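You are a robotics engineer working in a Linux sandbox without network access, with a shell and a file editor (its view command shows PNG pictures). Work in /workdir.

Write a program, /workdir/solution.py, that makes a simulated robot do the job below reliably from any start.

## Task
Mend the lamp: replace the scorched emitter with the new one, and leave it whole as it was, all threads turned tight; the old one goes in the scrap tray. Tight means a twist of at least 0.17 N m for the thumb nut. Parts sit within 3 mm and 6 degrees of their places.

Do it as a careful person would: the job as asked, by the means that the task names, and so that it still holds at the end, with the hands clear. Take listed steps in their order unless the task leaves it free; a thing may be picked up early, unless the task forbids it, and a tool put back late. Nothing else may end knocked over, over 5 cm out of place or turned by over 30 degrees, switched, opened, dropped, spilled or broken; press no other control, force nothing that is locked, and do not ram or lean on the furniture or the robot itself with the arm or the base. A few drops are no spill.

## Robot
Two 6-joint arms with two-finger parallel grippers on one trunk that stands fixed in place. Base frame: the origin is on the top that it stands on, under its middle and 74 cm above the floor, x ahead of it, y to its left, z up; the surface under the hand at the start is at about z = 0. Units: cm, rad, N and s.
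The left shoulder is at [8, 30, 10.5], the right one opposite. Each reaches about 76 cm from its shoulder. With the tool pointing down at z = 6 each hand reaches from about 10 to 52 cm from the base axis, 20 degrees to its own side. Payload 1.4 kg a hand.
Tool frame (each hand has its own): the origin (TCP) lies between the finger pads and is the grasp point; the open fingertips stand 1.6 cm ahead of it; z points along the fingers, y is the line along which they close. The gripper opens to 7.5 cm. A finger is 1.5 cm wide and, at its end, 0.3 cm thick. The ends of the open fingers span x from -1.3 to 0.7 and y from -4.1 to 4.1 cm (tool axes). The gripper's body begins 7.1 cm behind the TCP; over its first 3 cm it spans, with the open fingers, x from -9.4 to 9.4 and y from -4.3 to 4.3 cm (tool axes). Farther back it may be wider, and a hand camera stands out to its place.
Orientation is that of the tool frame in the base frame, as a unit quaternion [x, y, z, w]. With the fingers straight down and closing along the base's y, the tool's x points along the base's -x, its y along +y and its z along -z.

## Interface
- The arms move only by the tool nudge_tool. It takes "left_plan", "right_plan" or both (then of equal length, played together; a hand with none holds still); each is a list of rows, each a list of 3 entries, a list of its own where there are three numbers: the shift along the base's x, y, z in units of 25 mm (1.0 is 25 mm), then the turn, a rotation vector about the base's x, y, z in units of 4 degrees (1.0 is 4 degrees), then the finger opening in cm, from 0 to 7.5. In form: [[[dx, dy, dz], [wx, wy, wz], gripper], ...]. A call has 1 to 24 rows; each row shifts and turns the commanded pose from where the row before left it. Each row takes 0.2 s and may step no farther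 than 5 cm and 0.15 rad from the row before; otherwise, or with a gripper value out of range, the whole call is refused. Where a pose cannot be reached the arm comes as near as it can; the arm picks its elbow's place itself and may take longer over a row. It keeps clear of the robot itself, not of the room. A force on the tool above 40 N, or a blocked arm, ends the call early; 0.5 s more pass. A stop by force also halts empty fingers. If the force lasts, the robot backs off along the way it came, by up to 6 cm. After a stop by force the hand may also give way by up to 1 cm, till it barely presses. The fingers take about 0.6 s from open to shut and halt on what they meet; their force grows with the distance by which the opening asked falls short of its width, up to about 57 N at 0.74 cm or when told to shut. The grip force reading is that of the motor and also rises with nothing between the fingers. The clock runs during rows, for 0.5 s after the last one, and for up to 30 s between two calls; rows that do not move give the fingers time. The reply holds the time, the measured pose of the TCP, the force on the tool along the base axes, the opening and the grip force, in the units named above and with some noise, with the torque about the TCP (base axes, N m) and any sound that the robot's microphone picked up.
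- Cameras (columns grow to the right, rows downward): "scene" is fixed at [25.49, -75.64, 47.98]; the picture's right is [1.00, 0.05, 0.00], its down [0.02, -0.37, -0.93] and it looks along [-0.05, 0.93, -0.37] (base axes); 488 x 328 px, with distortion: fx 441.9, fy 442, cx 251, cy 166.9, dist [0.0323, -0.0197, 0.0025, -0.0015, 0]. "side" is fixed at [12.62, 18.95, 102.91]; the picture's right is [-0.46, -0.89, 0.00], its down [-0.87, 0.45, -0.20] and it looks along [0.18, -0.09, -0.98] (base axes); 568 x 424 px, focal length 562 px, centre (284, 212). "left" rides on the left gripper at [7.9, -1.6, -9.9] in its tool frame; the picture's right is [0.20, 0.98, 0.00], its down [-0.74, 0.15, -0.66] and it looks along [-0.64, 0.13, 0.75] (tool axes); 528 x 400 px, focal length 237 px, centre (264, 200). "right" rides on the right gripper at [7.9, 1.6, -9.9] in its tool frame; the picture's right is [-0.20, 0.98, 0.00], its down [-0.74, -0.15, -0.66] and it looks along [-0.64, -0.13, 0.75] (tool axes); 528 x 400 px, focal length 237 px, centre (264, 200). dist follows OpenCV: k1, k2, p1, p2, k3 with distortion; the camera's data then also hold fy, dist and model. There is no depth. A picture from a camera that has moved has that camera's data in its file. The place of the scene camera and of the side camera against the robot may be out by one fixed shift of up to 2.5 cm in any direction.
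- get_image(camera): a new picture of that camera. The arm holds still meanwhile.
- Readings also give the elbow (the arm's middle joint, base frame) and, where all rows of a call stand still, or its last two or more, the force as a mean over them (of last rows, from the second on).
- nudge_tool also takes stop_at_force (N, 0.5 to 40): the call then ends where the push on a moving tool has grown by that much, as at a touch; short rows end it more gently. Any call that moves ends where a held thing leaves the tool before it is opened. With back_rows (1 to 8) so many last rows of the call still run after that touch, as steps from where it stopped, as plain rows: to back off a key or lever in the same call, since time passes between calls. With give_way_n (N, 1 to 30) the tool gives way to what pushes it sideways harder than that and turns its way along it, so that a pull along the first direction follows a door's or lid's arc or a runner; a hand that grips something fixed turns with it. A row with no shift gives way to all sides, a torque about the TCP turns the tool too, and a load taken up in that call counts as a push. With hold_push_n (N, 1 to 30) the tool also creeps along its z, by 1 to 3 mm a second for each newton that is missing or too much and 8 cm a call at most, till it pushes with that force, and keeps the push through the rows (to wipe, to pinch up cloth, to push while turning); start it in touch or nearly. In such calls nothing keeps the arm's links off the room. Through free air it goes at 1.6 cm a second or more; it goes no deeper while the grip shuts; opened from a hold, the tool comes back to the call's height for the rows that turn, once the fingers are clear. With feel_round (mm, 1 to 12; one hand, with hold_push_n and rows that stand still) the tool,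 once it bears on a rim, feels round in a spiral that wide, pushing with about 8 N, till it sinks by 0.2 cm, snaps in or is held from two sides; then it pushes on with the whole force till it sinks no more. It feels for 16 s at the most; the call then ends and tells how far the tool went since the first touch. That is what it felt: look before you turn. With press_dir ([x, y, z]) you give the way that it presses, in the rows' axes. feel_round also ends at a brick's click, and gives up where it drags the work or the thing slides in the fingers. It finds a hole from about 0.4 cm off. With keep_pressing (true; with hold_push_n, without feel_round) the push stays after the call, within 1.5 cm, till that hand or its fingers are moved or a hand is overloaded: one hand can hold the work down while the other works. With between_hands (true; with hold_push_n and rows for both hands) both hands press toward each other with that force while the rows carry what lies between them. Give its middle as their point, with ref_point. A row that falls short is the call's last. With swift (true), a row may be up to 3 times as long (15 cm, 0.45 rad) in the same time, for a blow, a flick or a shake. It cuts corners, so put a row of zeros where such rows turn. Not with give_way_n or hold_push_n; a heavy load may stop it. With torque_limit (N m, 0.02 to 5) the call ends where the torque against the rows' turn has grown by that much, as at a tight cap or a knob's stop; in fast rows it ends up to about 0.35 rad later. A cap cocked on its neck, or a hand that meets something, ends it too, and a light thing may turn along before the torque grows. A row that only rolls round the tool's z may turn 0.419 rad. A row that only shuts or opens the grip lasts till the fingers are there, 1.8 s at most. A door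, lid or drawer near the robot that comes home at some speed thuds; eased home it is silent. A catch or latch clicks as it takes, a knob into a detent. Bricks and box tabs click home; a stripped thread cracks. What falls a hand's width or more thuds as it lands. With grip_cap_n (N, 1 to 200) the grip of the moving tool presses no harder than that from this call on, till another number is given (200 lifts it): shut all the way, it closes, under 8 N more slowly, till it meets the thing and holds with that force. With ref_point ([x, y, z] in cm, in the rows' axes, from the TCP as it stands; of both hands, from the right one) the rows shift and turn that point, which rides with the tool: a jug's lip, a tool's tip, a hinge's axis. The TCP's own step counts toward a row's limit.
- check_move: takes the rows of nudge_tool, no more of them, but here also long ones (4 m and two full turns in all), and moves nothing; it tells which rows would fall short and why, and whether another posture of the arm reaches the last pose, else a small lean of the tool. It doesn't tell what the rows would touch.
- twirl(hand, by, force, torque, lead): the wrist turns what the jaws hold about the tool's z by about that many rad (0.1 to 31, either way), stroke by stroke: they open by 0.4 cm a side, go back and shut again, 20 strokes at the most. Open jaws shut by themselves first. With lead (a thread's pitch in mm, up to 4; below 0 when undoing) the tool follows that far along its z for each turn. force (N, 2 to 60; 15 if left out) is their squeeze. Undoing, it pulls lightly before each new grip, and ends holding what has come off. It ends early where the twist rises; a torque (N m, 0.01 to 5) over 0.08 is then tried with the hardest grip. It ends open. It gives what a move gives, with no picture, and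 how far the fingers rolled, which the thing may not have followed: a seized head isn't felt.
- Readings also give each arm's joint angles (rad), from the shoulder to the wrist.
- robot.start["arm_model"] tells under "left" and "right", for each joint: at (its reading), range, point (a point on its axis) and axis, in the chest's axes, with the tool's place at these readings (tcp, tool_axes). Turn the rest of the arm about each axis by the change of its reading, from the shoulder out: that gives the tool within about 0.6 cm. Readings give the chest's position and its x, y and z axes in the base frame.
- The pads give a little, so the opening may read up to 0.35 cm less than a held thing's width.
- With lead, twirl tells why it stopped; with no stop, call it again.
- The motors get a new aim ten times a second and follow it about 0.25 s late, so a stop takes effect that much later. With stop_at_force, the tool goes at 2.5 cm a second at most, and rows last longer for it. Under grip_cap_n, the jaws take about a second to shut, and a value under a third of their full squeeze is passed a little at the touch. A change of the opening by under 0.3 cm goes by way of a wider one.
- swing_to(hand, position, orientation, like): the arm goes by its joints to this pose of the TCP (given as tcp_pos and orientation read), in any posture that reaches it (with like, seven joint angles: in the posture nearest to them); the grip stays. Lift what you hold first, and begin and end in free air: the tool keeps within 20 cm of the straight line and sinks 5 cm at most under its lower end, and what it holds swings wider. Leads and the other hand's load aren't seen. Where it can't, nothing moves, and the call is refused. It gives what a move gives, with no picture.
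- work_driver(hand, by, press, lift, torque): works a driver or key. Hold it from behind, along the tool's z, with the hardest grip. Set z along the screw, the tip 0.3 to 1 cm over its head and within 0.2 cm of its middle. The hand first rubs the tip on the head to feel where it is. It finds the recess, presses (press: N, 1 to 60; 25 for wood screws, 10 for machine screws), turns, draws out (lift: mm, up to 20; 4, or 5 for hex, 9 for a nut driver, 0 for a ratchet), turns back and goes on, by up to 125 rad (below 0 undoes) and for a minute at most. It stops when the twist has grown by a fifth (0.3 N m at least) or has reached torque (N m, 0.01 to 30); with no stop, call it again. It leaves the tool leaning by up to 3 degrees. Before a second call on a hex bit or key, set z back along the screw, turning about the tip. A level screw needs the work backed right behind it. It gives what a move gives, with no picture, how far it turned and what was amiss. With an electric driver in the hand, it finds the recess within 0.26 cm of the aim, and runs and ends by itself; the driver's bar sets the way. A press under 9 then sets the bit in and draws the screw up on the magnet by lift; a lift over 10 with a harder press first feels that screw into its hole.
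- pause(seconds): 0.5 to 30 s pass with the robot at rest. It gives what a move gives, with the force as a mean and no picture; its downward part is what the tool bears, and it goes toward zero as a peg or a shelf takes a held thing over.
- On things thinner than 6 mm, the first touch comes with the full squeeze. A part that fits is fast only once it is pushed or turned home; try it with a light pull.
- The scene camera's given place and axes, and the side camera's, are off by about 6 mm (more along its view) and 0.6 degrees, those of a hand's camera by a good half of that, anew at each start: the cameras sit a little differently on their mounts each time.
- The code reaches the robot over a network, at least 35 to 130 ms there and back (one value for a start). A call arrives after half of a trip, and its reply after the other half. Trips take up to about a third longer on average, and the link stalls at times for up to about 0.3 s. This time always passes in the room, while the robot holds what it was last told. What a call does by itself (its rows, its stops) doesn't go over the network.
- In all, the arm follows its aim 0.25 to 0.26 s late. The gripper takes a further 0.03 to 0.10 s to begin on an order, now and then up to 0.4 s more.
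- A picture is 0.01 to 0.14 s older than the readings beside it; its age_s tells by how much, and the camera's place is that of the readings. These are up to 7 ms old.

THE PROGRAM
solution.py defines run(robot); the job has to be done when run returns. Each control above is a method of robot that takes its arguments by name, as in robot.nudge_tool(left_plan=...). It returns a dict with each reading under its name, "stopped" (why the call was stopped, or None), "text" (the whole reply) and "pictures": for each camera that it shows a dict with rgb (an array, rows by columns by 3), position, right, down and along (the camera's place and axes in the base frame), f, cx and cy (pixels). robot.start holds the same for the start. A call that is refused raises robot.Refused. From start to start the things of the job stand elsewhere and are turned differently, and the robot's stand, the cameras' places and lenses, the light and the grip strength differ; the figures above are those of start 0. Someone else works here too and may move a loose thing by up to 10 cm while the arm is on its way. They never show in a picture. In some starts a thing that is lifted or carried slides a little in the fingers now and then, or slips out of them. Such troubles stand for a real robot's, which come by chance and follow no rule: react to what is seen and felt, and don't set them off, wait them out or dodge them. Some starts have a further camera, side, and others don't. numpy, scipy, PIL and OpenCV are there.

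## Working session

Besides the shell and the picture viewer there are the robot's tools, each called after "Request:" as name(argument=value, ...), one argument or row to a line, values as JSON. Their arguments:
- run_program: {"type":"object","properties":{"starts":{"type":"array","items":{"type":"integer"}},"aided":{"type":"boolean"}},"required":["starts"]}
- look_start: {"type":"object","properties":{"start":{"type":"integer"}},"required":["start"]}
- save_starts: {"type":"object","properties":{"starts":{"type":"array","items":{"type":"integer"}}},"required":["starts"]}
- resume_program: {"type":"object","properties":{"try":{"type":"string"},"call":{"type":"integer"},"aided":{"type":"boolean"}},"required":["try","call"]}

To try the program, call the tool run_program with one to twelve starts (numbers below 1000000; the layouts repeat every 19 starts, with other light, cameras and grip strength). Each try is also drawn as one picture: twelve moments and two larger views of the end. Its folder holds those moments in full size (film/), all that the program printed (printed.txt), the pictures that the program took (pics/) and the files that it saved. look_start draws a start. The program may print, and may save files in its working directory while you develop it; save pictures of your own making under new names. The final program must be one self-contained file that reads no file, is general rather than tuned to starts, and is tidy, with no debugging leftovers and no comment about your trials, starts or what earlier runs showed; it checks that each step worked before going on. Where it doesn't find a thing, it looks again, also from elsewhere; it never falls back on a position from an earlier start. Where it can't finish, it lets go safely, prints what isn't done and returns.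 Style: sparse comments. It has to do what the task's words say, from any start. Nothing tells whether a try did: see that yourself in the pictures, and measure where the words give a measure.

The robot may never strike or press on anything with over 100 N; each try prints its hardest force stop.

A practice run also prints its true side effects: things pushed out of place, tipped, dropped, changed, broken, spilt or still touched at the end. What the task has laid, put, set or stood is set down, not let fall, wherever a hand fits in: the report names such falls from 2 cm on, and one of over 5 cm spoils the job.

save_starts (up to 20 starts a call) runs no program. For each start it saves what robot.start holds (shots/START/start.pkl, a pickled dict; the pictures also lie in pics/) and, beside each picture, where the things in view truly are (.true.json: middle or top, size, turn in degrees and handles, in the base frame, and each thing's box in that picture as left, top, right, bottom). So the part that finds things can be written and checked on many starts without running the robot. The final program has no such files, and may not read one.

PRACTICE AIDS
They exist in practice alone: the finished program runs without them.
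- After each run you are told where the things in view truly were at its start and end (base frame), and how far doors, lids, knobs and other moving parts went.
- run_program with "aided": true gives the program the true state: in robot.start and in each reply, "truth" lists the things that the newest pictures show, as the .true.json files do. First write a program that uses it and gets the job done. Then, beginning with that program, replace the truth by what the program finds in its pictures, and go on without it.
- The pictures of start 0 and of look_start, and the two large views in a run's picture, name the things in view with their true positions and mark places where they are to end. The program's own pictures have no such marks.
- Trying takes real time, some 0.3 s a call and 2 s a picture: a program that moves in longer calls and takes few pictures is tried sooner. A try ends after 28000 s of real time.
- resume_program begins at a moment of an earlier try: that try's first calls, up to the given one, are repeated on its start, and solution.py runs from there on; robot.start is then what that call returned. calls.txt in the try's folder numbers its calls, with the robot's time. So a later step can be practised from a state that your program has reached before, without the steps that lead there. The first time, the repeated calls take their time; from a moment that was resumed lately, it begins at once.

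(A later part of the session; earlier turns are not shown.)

View /workdir/runs/045_start6008/film.png

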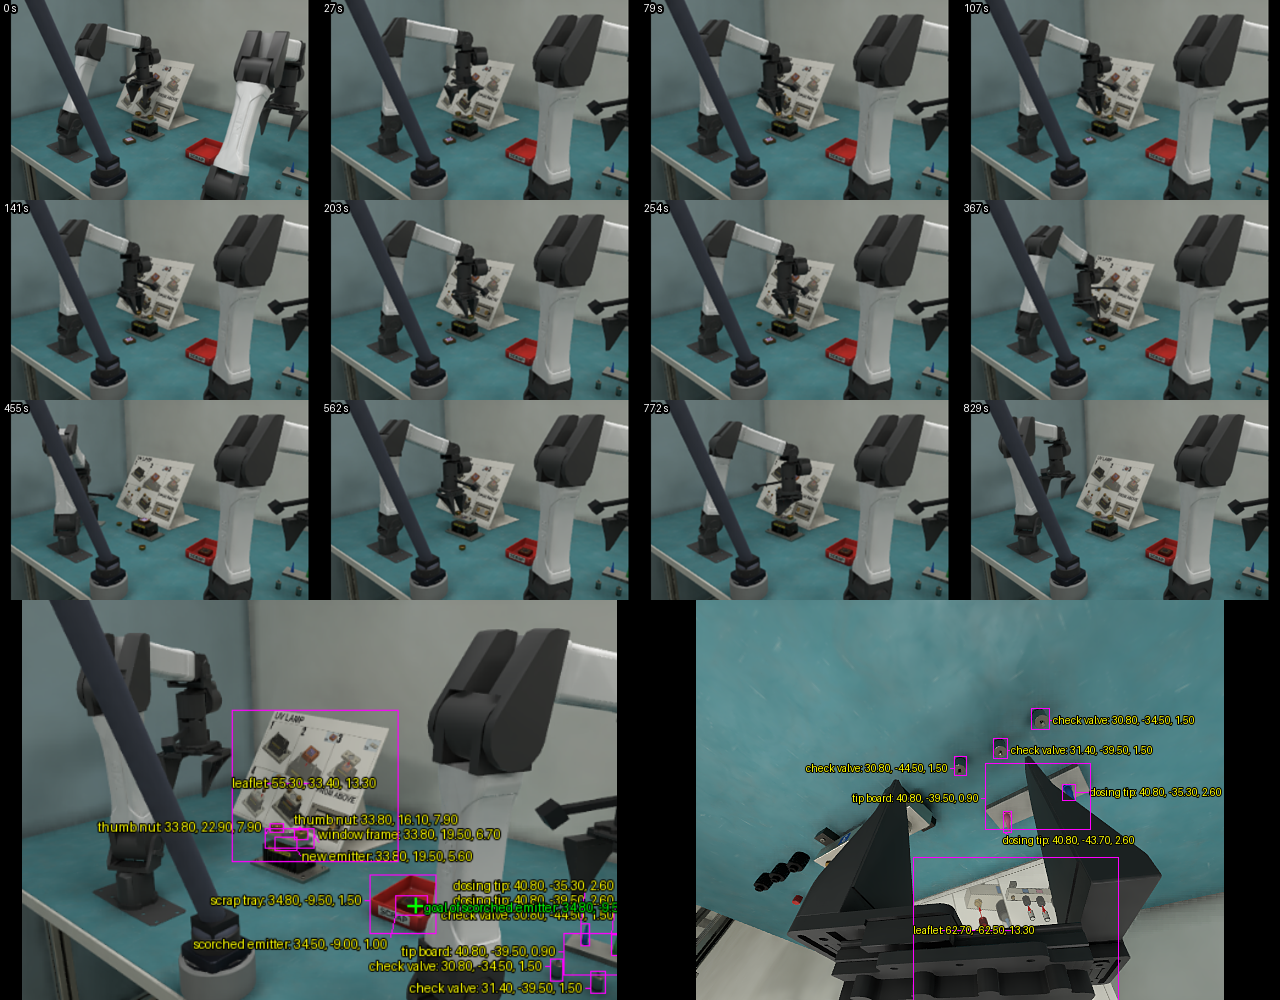

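```bash
cd /workdir && ls src; wc -l src/*; cat src/g_job.py
```

```text
a_geom.py
b_vision.py
c_models.py
c_view.py
d_arm.py
e_bench.py
f_hand.py
g_job.py
h_nuts.py
   140 src/a_geom.py
   304 src/b_vision.py
   126 src/c_models.py
   131 src/c_view.py
   190 src/d_arm.py
   283 src/e_bench.py
   170 src/f_hand.py
   660 src/g_job.py
   244 src/h_nuts.py
  2248 total


# ---------------------------------------------------------------- looking about

def find_lamp(view, foot):
    ground = grid(np.arange(5.0, 60), np.arange(-60.0, 60))
    ground = ground[(norm(ground[:, :2] - foot) < 46) & view.open_to_view(apply(view.world, ground + SINK_TOP * Z))]
    places = view.climb(LAMP, lying(LAMP, ground, [Z]), np.array([1, 1, 1, 0.3, 0.3, 1]))
    fit = best_of(view.refine(LAMP, T, T, springs(1, 0.1)) for T in places)
    T = inv(view.world) @ fit.T
    brass = min(view.likeness(NUT, fit.T @ flat(0, y, NUT_FOOT))[0] for y in (-STUD_Y, STUD_Y))
    LOG('find_lamp', round(fit.support, 2), round(fit.count), round(brass, 2), round(view.likeness(LAMP, fit.T)[0], 2), T[:3, 3], round(tilt_of(T) / DEG, 1))
    upright = tilt_of(T) < 10 * DEG and abs(T[2, 3]) < 4
    coloured = brass > 0.35 and view.likeness(LAMP, fit.T)[0] > 0.7
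    return fit if upright and coloured and fit.support > 0.45 and fit.count > 150 else None


def choose_hand(hands):
    """The hand nearest to the lamp, with a view from it and the lamp's fit in that. The other hand is parked."""
    for hand in hands:
        hand.move(raised(hand.tool(), 2), hand.post(0, 26, 15), hand.post(-0.45, 22, 15))
    for inward, hand in itertools.product((0.55, 0.85, 0.2, -0.2), hands):
        hand.move(hand.post(inward, 24, 19, 0.35))
        view = hand.look()
        fit = find_lamp(view, hand.foot)
        if fit and (inv(view.world) @ fit.T)[1, 3] * hand.side > -2:
            idle = hands[hand is hands[0]]
            for place in np.linspace(idle.foot, idle.tool()[:2, 3], 5):
                hand.bench.fence(place, ARM_RADIUS)
            hand.bench.fence(hand.foot, FOOT_RADIUS, FOOT_HEIGHT)
            return hand, view, fit
        hand.park()
    raise Trouble('the lamp was not found')


class Worker:
    """Finds, picks up, sets down and fits loose parts."""

    def __init__(self, hand):
        self.hand, self.bench = hand, hand.bench

    def survey(self, view, fit):
        hand, bench = self.hand, self.bench
        shots, sightings = [view.shot], [(hand.q, fit)]

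        def views():
            return (View(data, hand.mount, gap, q, hand.forward(q + hand.usual_bias)) for data, gap, q in shots)
        lamp = hand.calibrate(sightings, inv(view.world) @ fit.T)
        stations = ((0, 12, 15, 0), (-0.7, 10, 14, 0.3), (-1.6, 4, 14, 0),
                    (0, 2, 13, 0), (1.6, 4, 14, 0), (0.7, 9, 13, 0))
        for i, station in enumerate(stations):
            hand.move(hand.facing(lamp[:3, 3], *station), opening=3.0 if i < 2 else 7.5)
            view = hand.look(study=i < 2)
            shots.append(view.shot)
            fit = view.locate(LAMP, view.world @ lamp, springs(1, 0.05), reach=25)
            if fit.support > 0.45:
                sightings.append((hand.q, fit))
                lamp = hand.calibrate(sightings, lamp)
        if len(sightings) < 4:
            raise Trouble('the lamp could not be measured')
        lamp = max((lamp, lamp @ flat(0, 0, 0, np.pi)), key=lambda T: sum(
            view.refine(LAMP, view.world @ T, view.world @ T, springs(0.3, 0.02)).score for view in views()))
        places = (0, 0), (0, SINK_TOP), (0, FRAME_FOOT), (STUD_Y, NUT_FOOT), (-STUD_Y, NUT_FOOT)
        for thing, (y, z) in zip([bench.lamp, bench.old, bench.frame] + bench.nuts, places):
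            thing.pose, thing.lost, thing.mounted = lamp @ flat(0, y, z), False, thing in (bench.old, bench.frame)
        for post in ((1.0, 22, 16), (0.6, 14, 14), (-0.1, 14, 14), (0.0, 24, 16)):
            hand.move(hand.post(*post))
            shots.append(hand.look().shot)
        for view in views():
            bench.chart(view)
        for thing in (bench.tray, bench.new):
            spotted = [(bench.spot(thing, view), thing.pose) for view in views()]
            spotted = [(fit.score, T) for fit, T in spotted if fit and T[2, 3] < 0.5]
            if spotted:
                thing.pose = max(spotted, key=lambda pair: pair[0])[1]
            else:
                self.find(thing)
            bench.chart()
        bench.mark_leaflet()

    def viewpoints(self, thing):
        hand = self.hand
        places = ([] if thing.pose is None else [thing.middle()]) + [self.bench.lamp.middle()]
        for place, (turn, back) in itertools.product(places, ((0, 5), (1.6, 2), (-1.6, 2))):
            yield hand.facing(place, turn, back, 14)
        for (radius, lean), inward in itertools.product(((22, 0), (34, 0.2), (14, 0)), (1.0, 0.5, 0.0, -0.5)):
            yield hand.post(inward, radius, 15, lean)
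        for inward, turn in itertools.product((0.9, 0.0), (-1.8, 1.8)):
            yield hand.post(inward, 18, 15) @ flat(0, 0, 0, turn)

    def find(self, thing, view=None):
        hand, bench = self.hand, self.bench
        thing.lost, thing.mounted = True, False
        thing.side_unknown |= thing is bench.frame and not (thing.settled and tilt_of(thing.pose) < 0.2)
        views = itertools.chain([view or hand.look()], map(hand.look_from, list(self.viewpoints(thing))))
        for view in filter(None, views):
            bench.chart(view)
            if bench.spot(thing, view) and self.confirm(thing, view):
                if thing is bench.frame and thing.pose[2, 2] < 0:
                    thing.pose = thing.pose @ FRAME_FLIP
                LOG('FOUND', thing.name, thing.pose[:3, 3], round(yaw_of(thing.pose) / DEG), round(tilt_of(thing.pose) / DEG))
                return
        thing.mirages, thing.settled = [], thing is bench.tray
        raise Trouble(f'the {thing.name} was not found')

    def confirm(self, thing, view):
        """Looks at a thing just spotted from other sides, till one pose fits the views."""
        hand, bench, place = self.hand, self.bench, thing.middle()
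        seen_from = wrap(np.arctan2(*(place - inv(view.world)[:3, 3])[1::-1]) - hand.bearing(place))
        turns = [turn for turn in (0, -1.0, 1.0, -1.7, 1.7) if abs(turn - seen_from) > 0.6][:3]
        views, guesses, sure = [view], [thing.pose] + thing.twins(thing.pose), False
        by_tray = bench.tray in bench.known(thing) and norm(place - bench.tray.middle()) < thing.model.radius + 9

        def look(turn):
            return (hand.look_from(hand.facing(place, turn, 2, place[2] + 5))
                    or hand.look_from(hand.facing(place, turn, 7, place[2] + 5, 0.3)))
        for view in filter(None, map(look, turns)):
            if by_tray:
                bench.track(bench.tray, view)
            bench.chart(view)
            views.append(view)
            if bench.spot(thing, view):
                guesses += [thing.pose] + thing.twins(thing.pose)
            fits = bench.weigh(thing, guesses, views)
            support = 0.35 if thing.model is NUT and len(fits) > 2 else 0.45
            score = 61 + 8 * (min(thing.model.radius, 5) - len(fits))
            sure = len(fits) > 1 and any(fit.support > support and fit.score > score for fit in fits)
            LOG('confirm', sure, thing.middle(), round(tilt_of(thing.pose) / DEG), len(views), [(round(fit.support, 2), round(fit.score)) for fit in fits])
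            if sure and len(fits) == len(views) and (len(views) > 2 or bench.resting(thing, thing.pose) is not None):
                break
            if len(fits) < len(views) - 1:
                break
        thing.lost = not sure
        thing.mirages += [] if sure else [place]
        return sure

    def sight(self, thing, twins=False):
        """Looks at a thing from close by. If it is not in its place, finds it and returns False."""
        view = self.hand.look()
        self.bench.chart(view)
        fit = self.bench.track(thing, view, twins, twins)
        if fit:
            self.hand.anchor(thing.pose @ inv(fit.T) @ self.hand.mount)
        else:
            thing.mirages.append(thing.middle())
            self.find(thing, view)
        return fit is not None

    # ------------------------------------------------------------ picking up

    def grips(self, part):
        """(cost, tool pose, width) for the ways to grip the part as it lies."""
        T, body = part.pose, part.model.solids[-1].points
        waist, R, scrap = body.mean(axis=0), part.pose[:3, :3], part is self.bench.old
        closings = [(s * R[:, i], cost) for i, cost in enumerate((0, 0.6, 0.3 if scrap else 1.2)) for s in (-1, 1)]
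        if part.model is NUT:
            closings[:4] = [(R @ rot(k * np.pi / 8 * Z) @ X, 0) for k in range(16)]
        # A tilted part can also be taken by its edges, with the fingers level.
        closings += [(unit(y * (1, 1, 0)), cost + 0.8) for y, cost in closings if 0.15 < abs(y[2]) < 0.7]
        shifts = (0, -2.5, 2.5, -3.8, 3.8) if part.model is FRAME else (0,) if part.model is NUT else (0, -1, 1)
        for y, cost in closings:
            width = np.ptp(apply(T, part.model.outline) @ y)
            if abs(y[2]) > 0.75 or width > 6:
                continue
            down = unit(y * y[2] - Z)
            square = np.arctan2(np.cross(down, -R[:, 2]) @ y, -down @ R[:, 2])
            along = unit(np.cross(y, R[:, 2])) if abs(y @ R[:, 2]) < 0.5 else R[:, 1]
            for roll in np.r_[np.clip(square, -0.95, 0.95), np.arange(-0.9, 0.91, 0.06)]:
                z = rot(roll * y) @ down
                tool = pose(apply(T, waist), np.c_[np.cross(y, z), y, z]) @ pose((-0.1, 0, -1.1))
                lowest = tool[2, 3] + min(tool[2, :3] @ (x, 0, TIP) for x in FINGER_CUTS[0][1:3])
                sunk = lowest - apply(T, waist)[2] + waist[2]
                turn = abs(wrap(heading_of(tool) - self.hand.bearing(T[:3, 3])))
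                habit = part.grip is not None and part.model is not NUT and y @ R @ part.grip[:3, 1] > 0.9
                fumbled = sum(apart(S, tool) < 4 for S in part.fumbles)
                askew = angle_between(z, -Z if scrap else -R[:, 2])
                total = cost + askew + 0.02 * turn ** 2 - 0.1 * habit + 0.4 * fumbled
                for shift, rise in itertools.product(shifts, (0.22, 0.45, 0.8)):
                    yield total + 0.4 * rise + 0.1 * abs(shift), pose(shift * along + (rise - sunk) * Z) @ tool, width

    def above(self, part, T, height=1.0):
        """T drawn back between the fingers' faces till their tips are that high over the part."""
        y = T[:3, 1]
        way = unit(Z - y * y[2])
        return pose(way * (part.span()[1] + height - apply(T, TIP * Z)[2]) / way[2]) @ T

    def shows(self, part, T):
        """Whether the camera sees most of the part from the tool's pose T."""
        eye, points = apply(T, inv(self.hand.mount)[:3, 3]), apply(part.pose, part.model.specks[::4, :3])
        hidden = [other.model.hides(apply(inv(other.pose), eye), apply(inv(other.pose), points))
                  for other in self.bench.known(part)]
        return np.any(hidden, axis=0).mean() < 0.4

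    def choose_grip(self, part):
        hand, barred = self.hand, []
        for _, T, width in sorted(self.grips(part), key=lambda grip: grip[0]):
            if any(apart(S, T) < 2 for S in barred):
                continue
            for opening in (width + 1.4, width + 0.7):
                if hand.slack(T, opening, part) < 0 or hand.slack(T, width, part) < -0.1 or not self.shows(part, T):
                    continue
                hover = self.above(part, T)
                way_in = [pose(p, T[:3, :3]) for p in np.linspace(T[:3, 3], hover[:3, 3], 4)[1:]]
                way_in += [raised(hover, 1.5), raised(hover, 3)]
                if all(hand.slack(S, opening, part) > 0 for S in way_in) and hand.reaches(T, way_in[-1]):
                    if hand.way_to(hover, opening):
                        LOG('grip', part.name, round(_, 2), round(opening - width, 1), T[:3, 3], round(heading_of(T), 2), round(np.pi - tilt_of(T), 2))
                        return inv(part.pose) @ T, width, opening
                    barred.append(T)
        return None

    def slides(self, part):
        """(cost, shift) for the best slide of the part in each direction that is open and not for the worse."""
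        hand, bench, skin = self.hand, self.bench, part.skin()
        free = remoteness(bench.heights > 0)
        grips = sorted(self.grips(part), key=lambda grip: grip[0])[:90:3]

        def gaps(shift):
            # Of the tray, only the walls count.
            to_others = [bench.distance(skin + shift + (other is bench.tray) * Z, [other])
                         for other in bench.known(part)]
            return np.array(to_others + [free[bench.cells(skin + shift)]])

        def cost(shift):
            stuck = all(hand.slack(pose(shift) @ T, width + 2.4, part) < 0 for _, T, width in grips)
            remote = max(abs(norm((part.middle() + shift)[:2] - hand.foot) - 29) - 9, 0)
            return 2 * stuck + 0.2 * remote + 0.03 * norm(shift) - gaps(shift).min(axis=0).clip(0, 6).mean() / 2
        # The part may rub along the lamp, which is fixed, but along nothing else.
        least = np.minimum(gaps(0).min(axis=1), 0.8)
        least[0] -= 0.4
        most = cost(np.zeros(3)) + 0.3
        for angle in yaw_of(bench.lamp.pose) + np.arange(16) * np.pi / 8:
            shifts = np.outer(np.arange(1, 10), rot(angle * Z) @ X)
            shifts = list(itertools.takewhile(lambda shift: (gaps(shift).min(axis=1) >= least).all(), shifts))[2:]
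            costs = [cost(shift) for shift in shifts]
            if costs and min(costs) < most:
                yield min(costs), shifts[np.argmin(costs)]

    def pushes(self, part):
        """(cost, tool pose, opening, stroke) for the ways to push the part, or to drag it by its top."""
        middle, bearing, (foot, top) = part.middle(), self.hand.bearing(part.middle()), part.span()
        turns = np.linspace(-2, 2, 13)
        # For a drag, the fingers part along the thing's length, which keeps them off the glass or the chip.
        spread = {NUT: 0.5, FRAME: 4.4}.get(part.model, 2.4)
        lengthwise = turns if part.model is NUT else wrap(heading_of(part.pose) - bearing + np.array([0, np.pi]))
        for cost, shift in self.slides(part):
            way = unit(shift)
            tip = middle - (((middle - apply(part.pose, part.model.outline)) @ way).max() + 1.5) * way
            for turn, lean, rise in itertools.product(turns, (0, 0.25, 0.5, -0.2), (0.35, 0.55, 0.8, 1.1)):
                T = downward((*tip[:2], foot + rise), bearing, lean) @ flat(0, 0, -TIP, turn)
                # The fingers' slanted back would ride up on the part.
                if foot + rise < top - 0.4 and T[:3, 0] @ way > -0.4:
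                    yield cost + abs(lean) + rise + 0.3 * abs((way @ T[:3, :2]).prod()), T, 0.5, shift + 0.9 * way
            if abs(part.pose[2, 2]) > 0.99:
                for turn in lengthwise:
< truncated lines 275-400 >
...more in (1.3, 0.9) if hand.slack(raised(hand.tool(), 0.5), hand.gap + more, part) > 0)
        hand.move(self.above(part, hand.tool(), 1.8), opening=hand.gap + next(roomy, 0.6), pace=0.8)

    def held_squarely(self):
        part = self.hand.held
        tips = apply(part.grip, TIP * Z)
        if part.model is NUT:
            return tilt_of(part.grip) > np.pi - 0.12 and norm(tips[:2]) < 0.6 and -0.2 < tips[2] < 1.1
        return tilt_of(part.grip) > np.pi - 0.25 and abs(part.grip[0, 1]) > 0.9 and tips[2] > -0.1 and abs(tips[1]) < 3

    # ------------------------------------------------------------ setting down

    def attitudes(self, any_side):
        """(cost, the tool's turn at heading zero) with which the held part comes to rest. Upright is cheapest."""
        part = self.hand.held
        slants = [(0, leeway) for leeway in (0, 0.09, 0.18, 0.3, 0.45, 0.8, 1.0)] + [(0.25, 0.3), (0.45, 0.5)]
        # A part that is held by its faces can only be tipped onto one of them. One on edge must not topple.
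        most_flat = 1.0 if abs(part.grip[2, 1]) > 0.8 else 0.5
        most_on_edge = 0.5 if any_side else 0 if part.model is FRAME else 0.2
        for up, (lean, leeway) in itertools.product((Z, X, -X, Y, -Y, -Z), slants):
            R = downward((0, 0, 0), 0, lean)[:3, :3]
            turn = swing(R @ part.grip[:3, :3].T @ up, Z)
            if leeway <= (most_flat if up[2] else most_on_edge):
                cost = (0 if any_side else 20) * (1 - up[2]) + 6 * leeway + norm(turn)
                yield cost, rot(unit(turn) * max(norm(turn) - leeway, 0)) @ R

    def over(self, spot, R):
        """The tool's pose with that turn at which the held part touches down, its middle over the spot."""
        part = self.hand.held
        T = pose(R=R) @ inv(part.grip)
        return pose(spot - np.r_[apply(T, part.model.middle)[:2], apply(T, part.model.outline)[:, 2].min()], R)

    def can_regrip(self, spot, heading, T):
        """Whether a part that the tool's pose T does not land upright has room for a leaning grip."""
        hand, part = self.hand, self.hand.held
        top = (T @ inv(part.grip))[:3, 2]
        if top[2] >= 0.7:
            return True
        if top[2] < -0.7:
            regrip = downward(spot + 2.4 * Z, heading, 0.84)
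        else:
            regrip = downward(spot + 2.4 * Z, np.arctan2(-top[1], -top[0]), 0.6 if part.model is FRAME else 0.78)
        return all(hand.slack(pose(d) @ regrip, 6, part) > 0 for d in (X, -X, Y, -Y)) and hand.reaches(regrip)

    def choose_landing(self, spots, costs, any_side):
        hand, bench, part = self.hand, self.bench, self.hand.held
        fingers, heading_now, options = gripper_points(hand.gap + 1.4), heading_of(hand.tool()), []
        points = np.vstack([fingers, apply(inv(part.grip), part.model.outline)])
        for cost, R in self.attitudes(any_side):
            heights = apply(self.over(np.zeros(3), R), fingers)[:, 2]
            if (heights + 0.1 > np.minimum(0.1 * (TIP - fingers[:, 2]), 0.6)).all():
                for i, turn in itertools.product(np.argsort(costs)[:80], np.linspace(-1.8, 1.8, 13)):
                    heading = hand.bearing(spots[i]) + turn
                    swung = abs(wrap(heading - heading_now))
                    options.append((cost + costs[i] + 0.1 * turn ** 2 + 0.3 * swung, spots[i], heading, R))
        options.sort(key=lambda option: option[0])
        barred, height = [], 4.2 if any_side else 3
        for choosy, (_, spot, heading, R) in itertools.product((not any_side, False), options):
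            T = self.over(spot, rot(heading * Z) @ R)
            if any(apart(S, T) < 4 for S in barred) or (choosy and not self.can_regrip(spot, heading, T)):
                continue
            if (bench.clearance(apply(raised(T, 1.0), points), part).min() > 0.85
                    and hand.reaches(raised(T, -1), raised(T, height + 0.3))
                    and hand.slack(raised(T, 0.3), hand.gap + 1.4, part) > 0):
                if hand.way_to(raised(T, height), 0):
                    return spot, T[:3, :3]
                barred.append(T)
        raise Trouble(f'there is no room for the {part.name}')

    def touch_down(self, T):
        hand = self.hand
        for depth in (0.5, 1.0, 1.6):
            hand.move(raised(T, -depth), pace=0.5)
            LOG('down', round(hand.tool()[2, 3] - T[2, 3], 2), depth)
            if hand.tool()[2, 3] > T[2, 3] - depth + 0.25:
                break
        self.let_go()

    def set_aside(self):
        """Sets the held part down on a roomy spot of the table."""
        hand, bench, part = self.hand, self.bench, self.hand.held
        for _ in range(4):
            free = remoteness(~bench.bare | (bench.heights > 0)).ravel()
            room = np.minimum(free, bench.distance(CELLS + 0.5 * Z, bench.known(part))) - part.model.radius
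            radius, from_lamp = norm(CELLS[:, :2] - hand.foot), norm(CELLS - bench.lamp.middle())
            costs = 0.04 * norm(CELLS - part.middle()) + 0.07 * from_lamp + ((radius - 28) / 8) ** 2
            costs += 0.8 * (5 - room).clip(0) + 0.5 * (22 - norm(CELLS)).clip(0) + 0.2 * (from_lamp - 36).clip(0)
            good = (room > 1.5) & (radius < 45) & (from_lamp < 45) & (CELLS % 2 == 0).all(axis=1)
            spot, R = self.choose_landing(CELLS[good], costs[good], False)
            LOG('aside', part.name, spot)
            hand.travel(raised(self.over(spot, R), 3))
            view = hand.look()
            around = CELLS[norm(CELLS - spot) < part.model.radius + 1]
            points = apply(view.world, around)
            taken = view.open_to_view(points, bench.others(view)) & ~view.colours[TABLE][view.pixels(points)]
            LOG('taken', taken.sum(), len(taken))
            if taken.sum() < 3 + 0.1 * len(around):
                if part.side_unknown and self.held_squarely():
                    part.side_unknown = False
                    hand.hold(part, part.grip if view.glass_on_top(view.world @ part.pose) else FRAME_FLIP @ part.grip)
                self.touch_down(self.over(spot, R))
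                part.settled = tilt_of(part.pose) < 0.2
                part.settled = self.sight(part, twins=True)
                return
            bench.bare[bench.cells(around[taken])] = False
            bench.chart()
        raise Trouble(f'there is no room for the {part.name}')

    def in_tray(self, part):
        """Looks into the tray, where the part shows as a patch that is not red."""
        hand, bench, tray = self.hand, self.bench, self.bench.tray
        floor = grid(np.arange(-4, 4.1, 0.25), np.arange(-5.5, 5.6, 0.25)) + 0.5 * Z
        for back, lean in ((3, 0), (6, 0.2), (10, 0.4), (14, 0.5)):
            view = hand.look_from(hand.facing(tray.middle(), 0, back, 12, lean))
            fit = view and bench.track(tray, view)
            if fit:
                view.world, points = fit.T @ inv(tray.pose), apply(fit.T, floor)
                patch = view.open_to_view(points, bench.others(view, part)) & ~view.colours[RED][view.pixels(points)]
                LOG('patch', patch.sum())
                if part.lost and patch.sum() > 50:
                    part.pose = tray.pose @ pose(floor[patch].mean(axis=0))
                part.lost, part.settled = patch.sum() <= 50, patch.sum() > 50
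                return part.settled
            if view:
                self.find(tray, view)
        raise Trouble('the scrap tray cannot be looked into')

    def discard(self, part):
        hand, tray = self.hand, self.bench.tray
        if not hand.held:
            if part.settled and self.in_tray(part):
                return
            try:
                self.pick(part)
            except Trouble:
                # What has fallen into the tray is set down anew only if the fingers get at it.
                self.back_off()
                if part.mounted or not self.in_tray(part):
                    raise
                return
            self.lift(1.5)
        inside, landing = grid(np.linspace(-1.6, 1.6, 5), np.linspace(-3, 3, 7)) + 0.4 * Z, None
        for _ in range(8):
            if tray.lost:
                self.find(tray)
            if landing is None:
                spot, R = self.choose_landing(apply(tray.pose, inside), 0.3 * norm(inside), True)
                landing = apply(inv(tray.pose), spot)
            T, before = self.over(apply(tray.pose, landing), R), tray.pose
            hand.travel(raised(T, 4.2))
            if not self.sight(tray) or apart(before, tray.pose) > 1:
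                landing = None
                continue
            T = self.over(apply(tray.pose, landing), R)
            hand.move(raised(T, 3), raised(T, 1.5), pace=0.8)
            self.touch_down(T)
            if self.in_tray(part):
                return
            break
        raise Trouble(f'the {part.name} is not in the scrap tray')

    # ------------------------------------------------------------ fitting parts

    def take_squarely(self, part):
        """Picks the part up, by way of the table as often as it takes to turn it upright."""
        for _ in range(6):
            if not self.hand.held:
                self.pick(part)
                self.lift(1.5)
            self.hand.look()
            LOG('held', apply(part.grip, TIP * Z), round(180 - tilt_of(part.grip) / DEG, 1))
            if self.held_squarely() and not part.side_unknown:
                return
            self.set_aside()
        raise Trouble(f'the {part.name} could not be gripped squarely')

    def miss(self, part, seat):
        """The held part's shift and turn from its seat, as a new picture shows them."""
        self.hand.look_at_lamp()
        if part.model is NUT:
            spin = flat(0, 0, 0, yaw_of(inv(seat) @ part.pose))
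            part.grip, part.pose = spin @ part.grip, part.pose @ inv(spin)
        miss = twist_of(inv(seat) @ part.pose)
        LOG('miss', miss / (1, 1, 1, DEG, DEG, DEG))
        if not self.held_squarely() and miss[2] > 0.3:
            raise Trouble(f'the {part.name} slid in the fingers')
        return miss

    def caught(self, nut, seat):
        """Whether the stud's tip has caught the held nut, and so tells its distance better than the picture."""
        hand = self.hand
        miss, ray = (seat - nut.pose)[:3, 3], unit((nut.pose - hand.tool() @ inv(hand.mount))[:3, 3])
        LOG('caught', miss - (miss @ ray) * ray, round(miss @ ray, 2), round(tilt_of(nut.pose) / DEG, 1))
        if norm(np.cross(miss, ray)) > 0.13 or norm(miss) > 0.35:
            return False
        nut.grip = inv(pose((miss @ ray) * ray) @ nut.pose) @ hand.tool()
        hand.anchor(pose(miss) @ nut.pose @ nut.grip)
        return True

    def thread(self, part, seat, tips):
        """Brings the held part onto the pins or studs that stand so high over the seat. Returns the seat as turned."""
        hand = self.hand
        turns = np.arange(0, 2 * np.pi, np.pi / 12 if part.model is NUT else np.pi)
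        wanted = STROKE if part.model is NUT else 0

        def cost(T):
            tool = T @ inv(part.grip)
            turn = abs(wrap(heading_of(tool) - hand.bearing(T[:3, 3]) - wanted))
            as_it_was = part.model is FRAME and np.allclose(T, seat)
            return turn + 10 * (not hand.reaches(tool, raised(tool, 3))) - as_it_was
        seat = min((seat @ flat(0, 0, 0, turn) for turn in turns), key=cost)
        hand.travel(raised(seat, STUD_TOP + 1.2 - seat[2, 3]) @ part.grip)
        slack, pressed = 0.045, False
        for _ in range(50):
            miss = self.miss(part, seat)
            off, over = norm(miss[:2]) + 0.7 * part.model.radius * abs(miss[5]), miss[2] - tips
            if part.model is NUT and pressed and self.caught(part, seat):
                return seat
            pressed = False
            if part.model is not NUT and over < -0.12 and off < 0.25:
                hand.move(raised(hand.tool(), -miss[2] - 0.3), pace=0.4)
                if self.miss(part, seat)[2] < 0.3:
                    return seat
                self.lift(tips + 0.5)
            elif over < 0.45 and off < slack + 0.03 * (over < 0.1) and norm(miss[3:5]) < 2.5 * DEG:
                # The shoulder alone lowers the hand with the least swerve.
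                hand.hop(-(max(over, 0.15) + 0.3) / hand.jacobian(hand.q)[1][2, 1] * np.eye(6)[1])
                slack, pressed = 0.045, True
            elif over < 0.06:
                self.lift(0.35 - over)
            else:
                height = 0.3 if off < 0.3 or over < 0.5 else 0.6
                goal = raised(seat, tips + height) @ part.grip
                if over > height + 0.35:
                    hand.move(goal, pace=max(0.2, over / 5))
                else:
                    hand.correct(goal, inv(part.grip)[:3, 3], 0.12, 1.5 * DEG)
                slack = min(slack + 0.003, 0.09)
        raise Trouble(f'the {part.name} does not go onto its seat')

    def seated(self, part, height):
        """Looks whether the part sits in the middle of the lamp at that height."""
        part.mounted = False
        view = self.hand.look_at_lamp()
        others = self.bench.others(view, part)
        seat = min((self.bench.lamp.pose @ flat(0, 0, height, turn) for turn in (0, np.pi)),
                   key=lambda T: abs(yaw_of(inv(T) @ part.pose)))
        fit = view.locate(part.model, view.world @ seat, springs(0.3, 0.05), others)
        miss = twist_of(inv(view.world @ seat) @ fit.T)
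        LOG('seated', part.name, miss / (1, 1, 1, DEG, DEG, DEG))
        part.lost = not self.bench.judge(part, view, fit, others) or norm(miss[:3]) > 0.3 or norm(miss[3:]) > 5 * DEG
        part.mounted = not part.lost
        part.pose = seat @ flat(miss[0], miss[1], 0, miss[5]) if part.mounted else seat
        if part is self.bench.new and part.mounted and not view.chip_is_pale(fit.T):
            self.bench.swap_emitters()
        return part.mounted

    def fit(self, part, height, tips):
        self.take_squarely(part)
        self.thread(part, self.bench.lamp.pose @ flat(0, 0, height), tips - height)
        self.let_go()
        if not self.seated(part, height):
            raise Trouble(f'the {part.name} is not on its seat')

    def in_the_way(self, part):
        """Whether the part lies on the lamp, on another part, or beside one from where it can be taken."""
        bench, top = self.bench, part.span()[1]
        gap = bench.distance(part.skin(), bench.known(part, bench.lamp, bench.tray)).min()
        return top > 4.5 or (gap < 0.5 and top > 1.8) or (gap < 2.5 and not part.settled and self.choose_grip(part))

    def clear_away(self, part):
        """Gets the part off the lamp and onto the table, clear of the other parts."""
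        if not self.hand.held:
            if part.lost:
                self.find(part)
            if not self.in_the_way(part):
                return
            self.pick(part)
            self.lift(2.5)
        self.set_aside()
```

```bash
cd /workdir && cat pp.py; grep swing_to runs/045_start6007/calls.txt | tr '\n' ';'; echo; grep swing_to runs/045_start6006/calls.txt | tr '\n' ';'; echo; ls runs/045_start6008/pics | grep png | tr '\n' ' '; python3 pp.py 045_start6008 150 200 4
```

```text
import sys,glob,cv2,numpy as np
# pp.py run from to cols [scale]: the program's own pictures of a try without a log
fs=[f for f in sorted(glob.glob(f'/workdir/runs/{sys.argv[1]}/pics/*.png'),key=lambda f:int(f.split('/')[-1].split('_')[0])) if int(sys.argv[2])<=int(f.split('/')[-1].split('_')[0])<=int(sys.argv[3])]
c=int(sys.argv[4]);s=float(sys.argv[5]) if len(sys.argv)>5 else .7;ims=[]
for f in fs:
    im=cv2.resize(cv2.imread(f),None,fx=s,fy=s,interpolation=cv2.INTER_AREA);cv2.putText(im,f.split('/')[-1],(3,14),0,.5,(0,255,255),1);ims.append(im)
while len(ims)%c: ims.append(ims[0]*0)
cv2.imwrite('/workdir/pics/o.png',np.vstack([np.hstack(ims[i:i+c]) for i in range(0,len(ims),c)]))
25 64.7 s swing_to;82 191.5 s swing_to;136 320.0 s swing_to;152 343.5 s swing_to;162 359.1 s swing_to;188 443.1 s swing_to;221 477.4 s swing_to;246 508.4 s swing_to;296 620.8 s swing_to;350 737.6 s swing_to;418 828.9 s swing_to;423 833.9 s swing_to;
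25 62.5 s swing_to;75 182.6 s swing_to;125 305.8 s swing_to;140 327.7 s swing_to;158 357.2 s swing_to;180 386.6 s swing_to;203 417.1 s swing_to;258 532.4 s swing_to;316 659.1 s swing_to;401 772.2 s swing_to;406 777.2 s swing_to;
000_left.png 000_right.png 000_scene.png 000_side.png 005_right.png 009_left.png 012_left.png 014_left.png 017_left.png 019_left.png 022_left.png 024_left.png 027_left.png 029_left.png 031_left.png 034_left.png 039_left.png 041_left.png 045_left.png 051_left.png 056_left.png 060_left.png 064_left.png 068_left.png 073_left.png 077_left.png 081_left.png 085_left.png 089_left.png 096_left.png 100_left.png 105_left.png 108_left.png 112_left.png 116_left.png 120_left.png 124_left.png 129_left.png 132_left.png 136_left.png 139_left.png 143_left.png 147_left.png 151_left.png 158_left.png 162_left.png 165_left.png 167_left.png 174_left.png 176_left.png 179_left.png 181_left.png 183_left.png 188_left.png 192_left.png 196_left.png 199_left.png 201_left.png 205_left.png 212_left.png 215_left.png 217_left.png 219_left.png 222_left.png 224_left.png 226_left.png 228_left.png 230_left.png 233_left.png 235_left.png 237_left.png 239_left.png 241_left.png 243_left.png 246_left.png 250_left.png 253_left.png 256_left.png 259_left.png 261_left.png 263_left.png 265_left.png 267_left.png 269_left.png 271_left.png 273_left.png 277_left.png 280_left.png 282_left.png 286_left.png 288_left.png 290_left.png 292_left.png 294_left.png 300_left.png 303_left.png 306_left.png 310_left.png 313_left.png 316_left.png 320_left.png 323_left.png 326_left.png 329_left.png 336_left.png 338_left.png 341_left.png 343_left.png 345_left.png 347_left.png 349_left.png 351_left.png 353_left.png 359_left.png 362_left.png 366_left.png 369_left.png 374_left.png 377_left.png 380_left.png 383_left.png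 387_left.png 391_left.png 398_left.png 400_left.png 422_left.png 425_left.png 446_left.png 448_left.png 454_left.png 456_left.png 466_left.png 468_left.png 476_left.png 477_left.png 478_left.png 481_left.png 
```

View /workdir/pics/o.png

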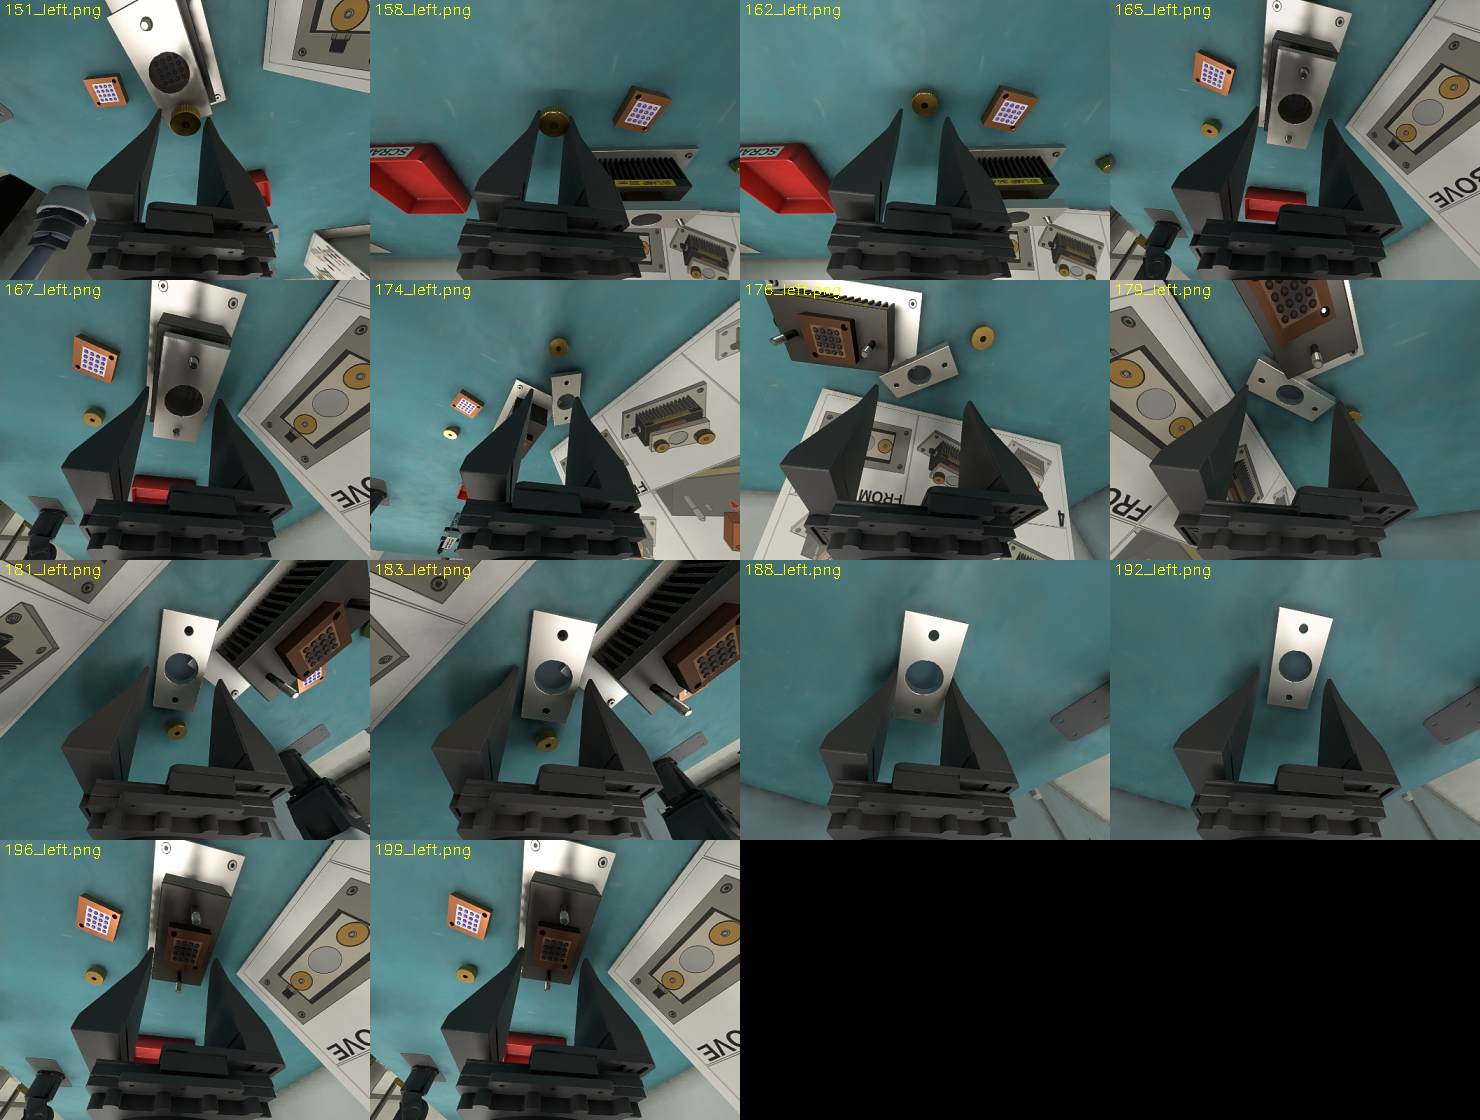

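```bash
cd /workdir && python3 pp.py 045_start6007 184 232 4
```

```text
(no output)
```

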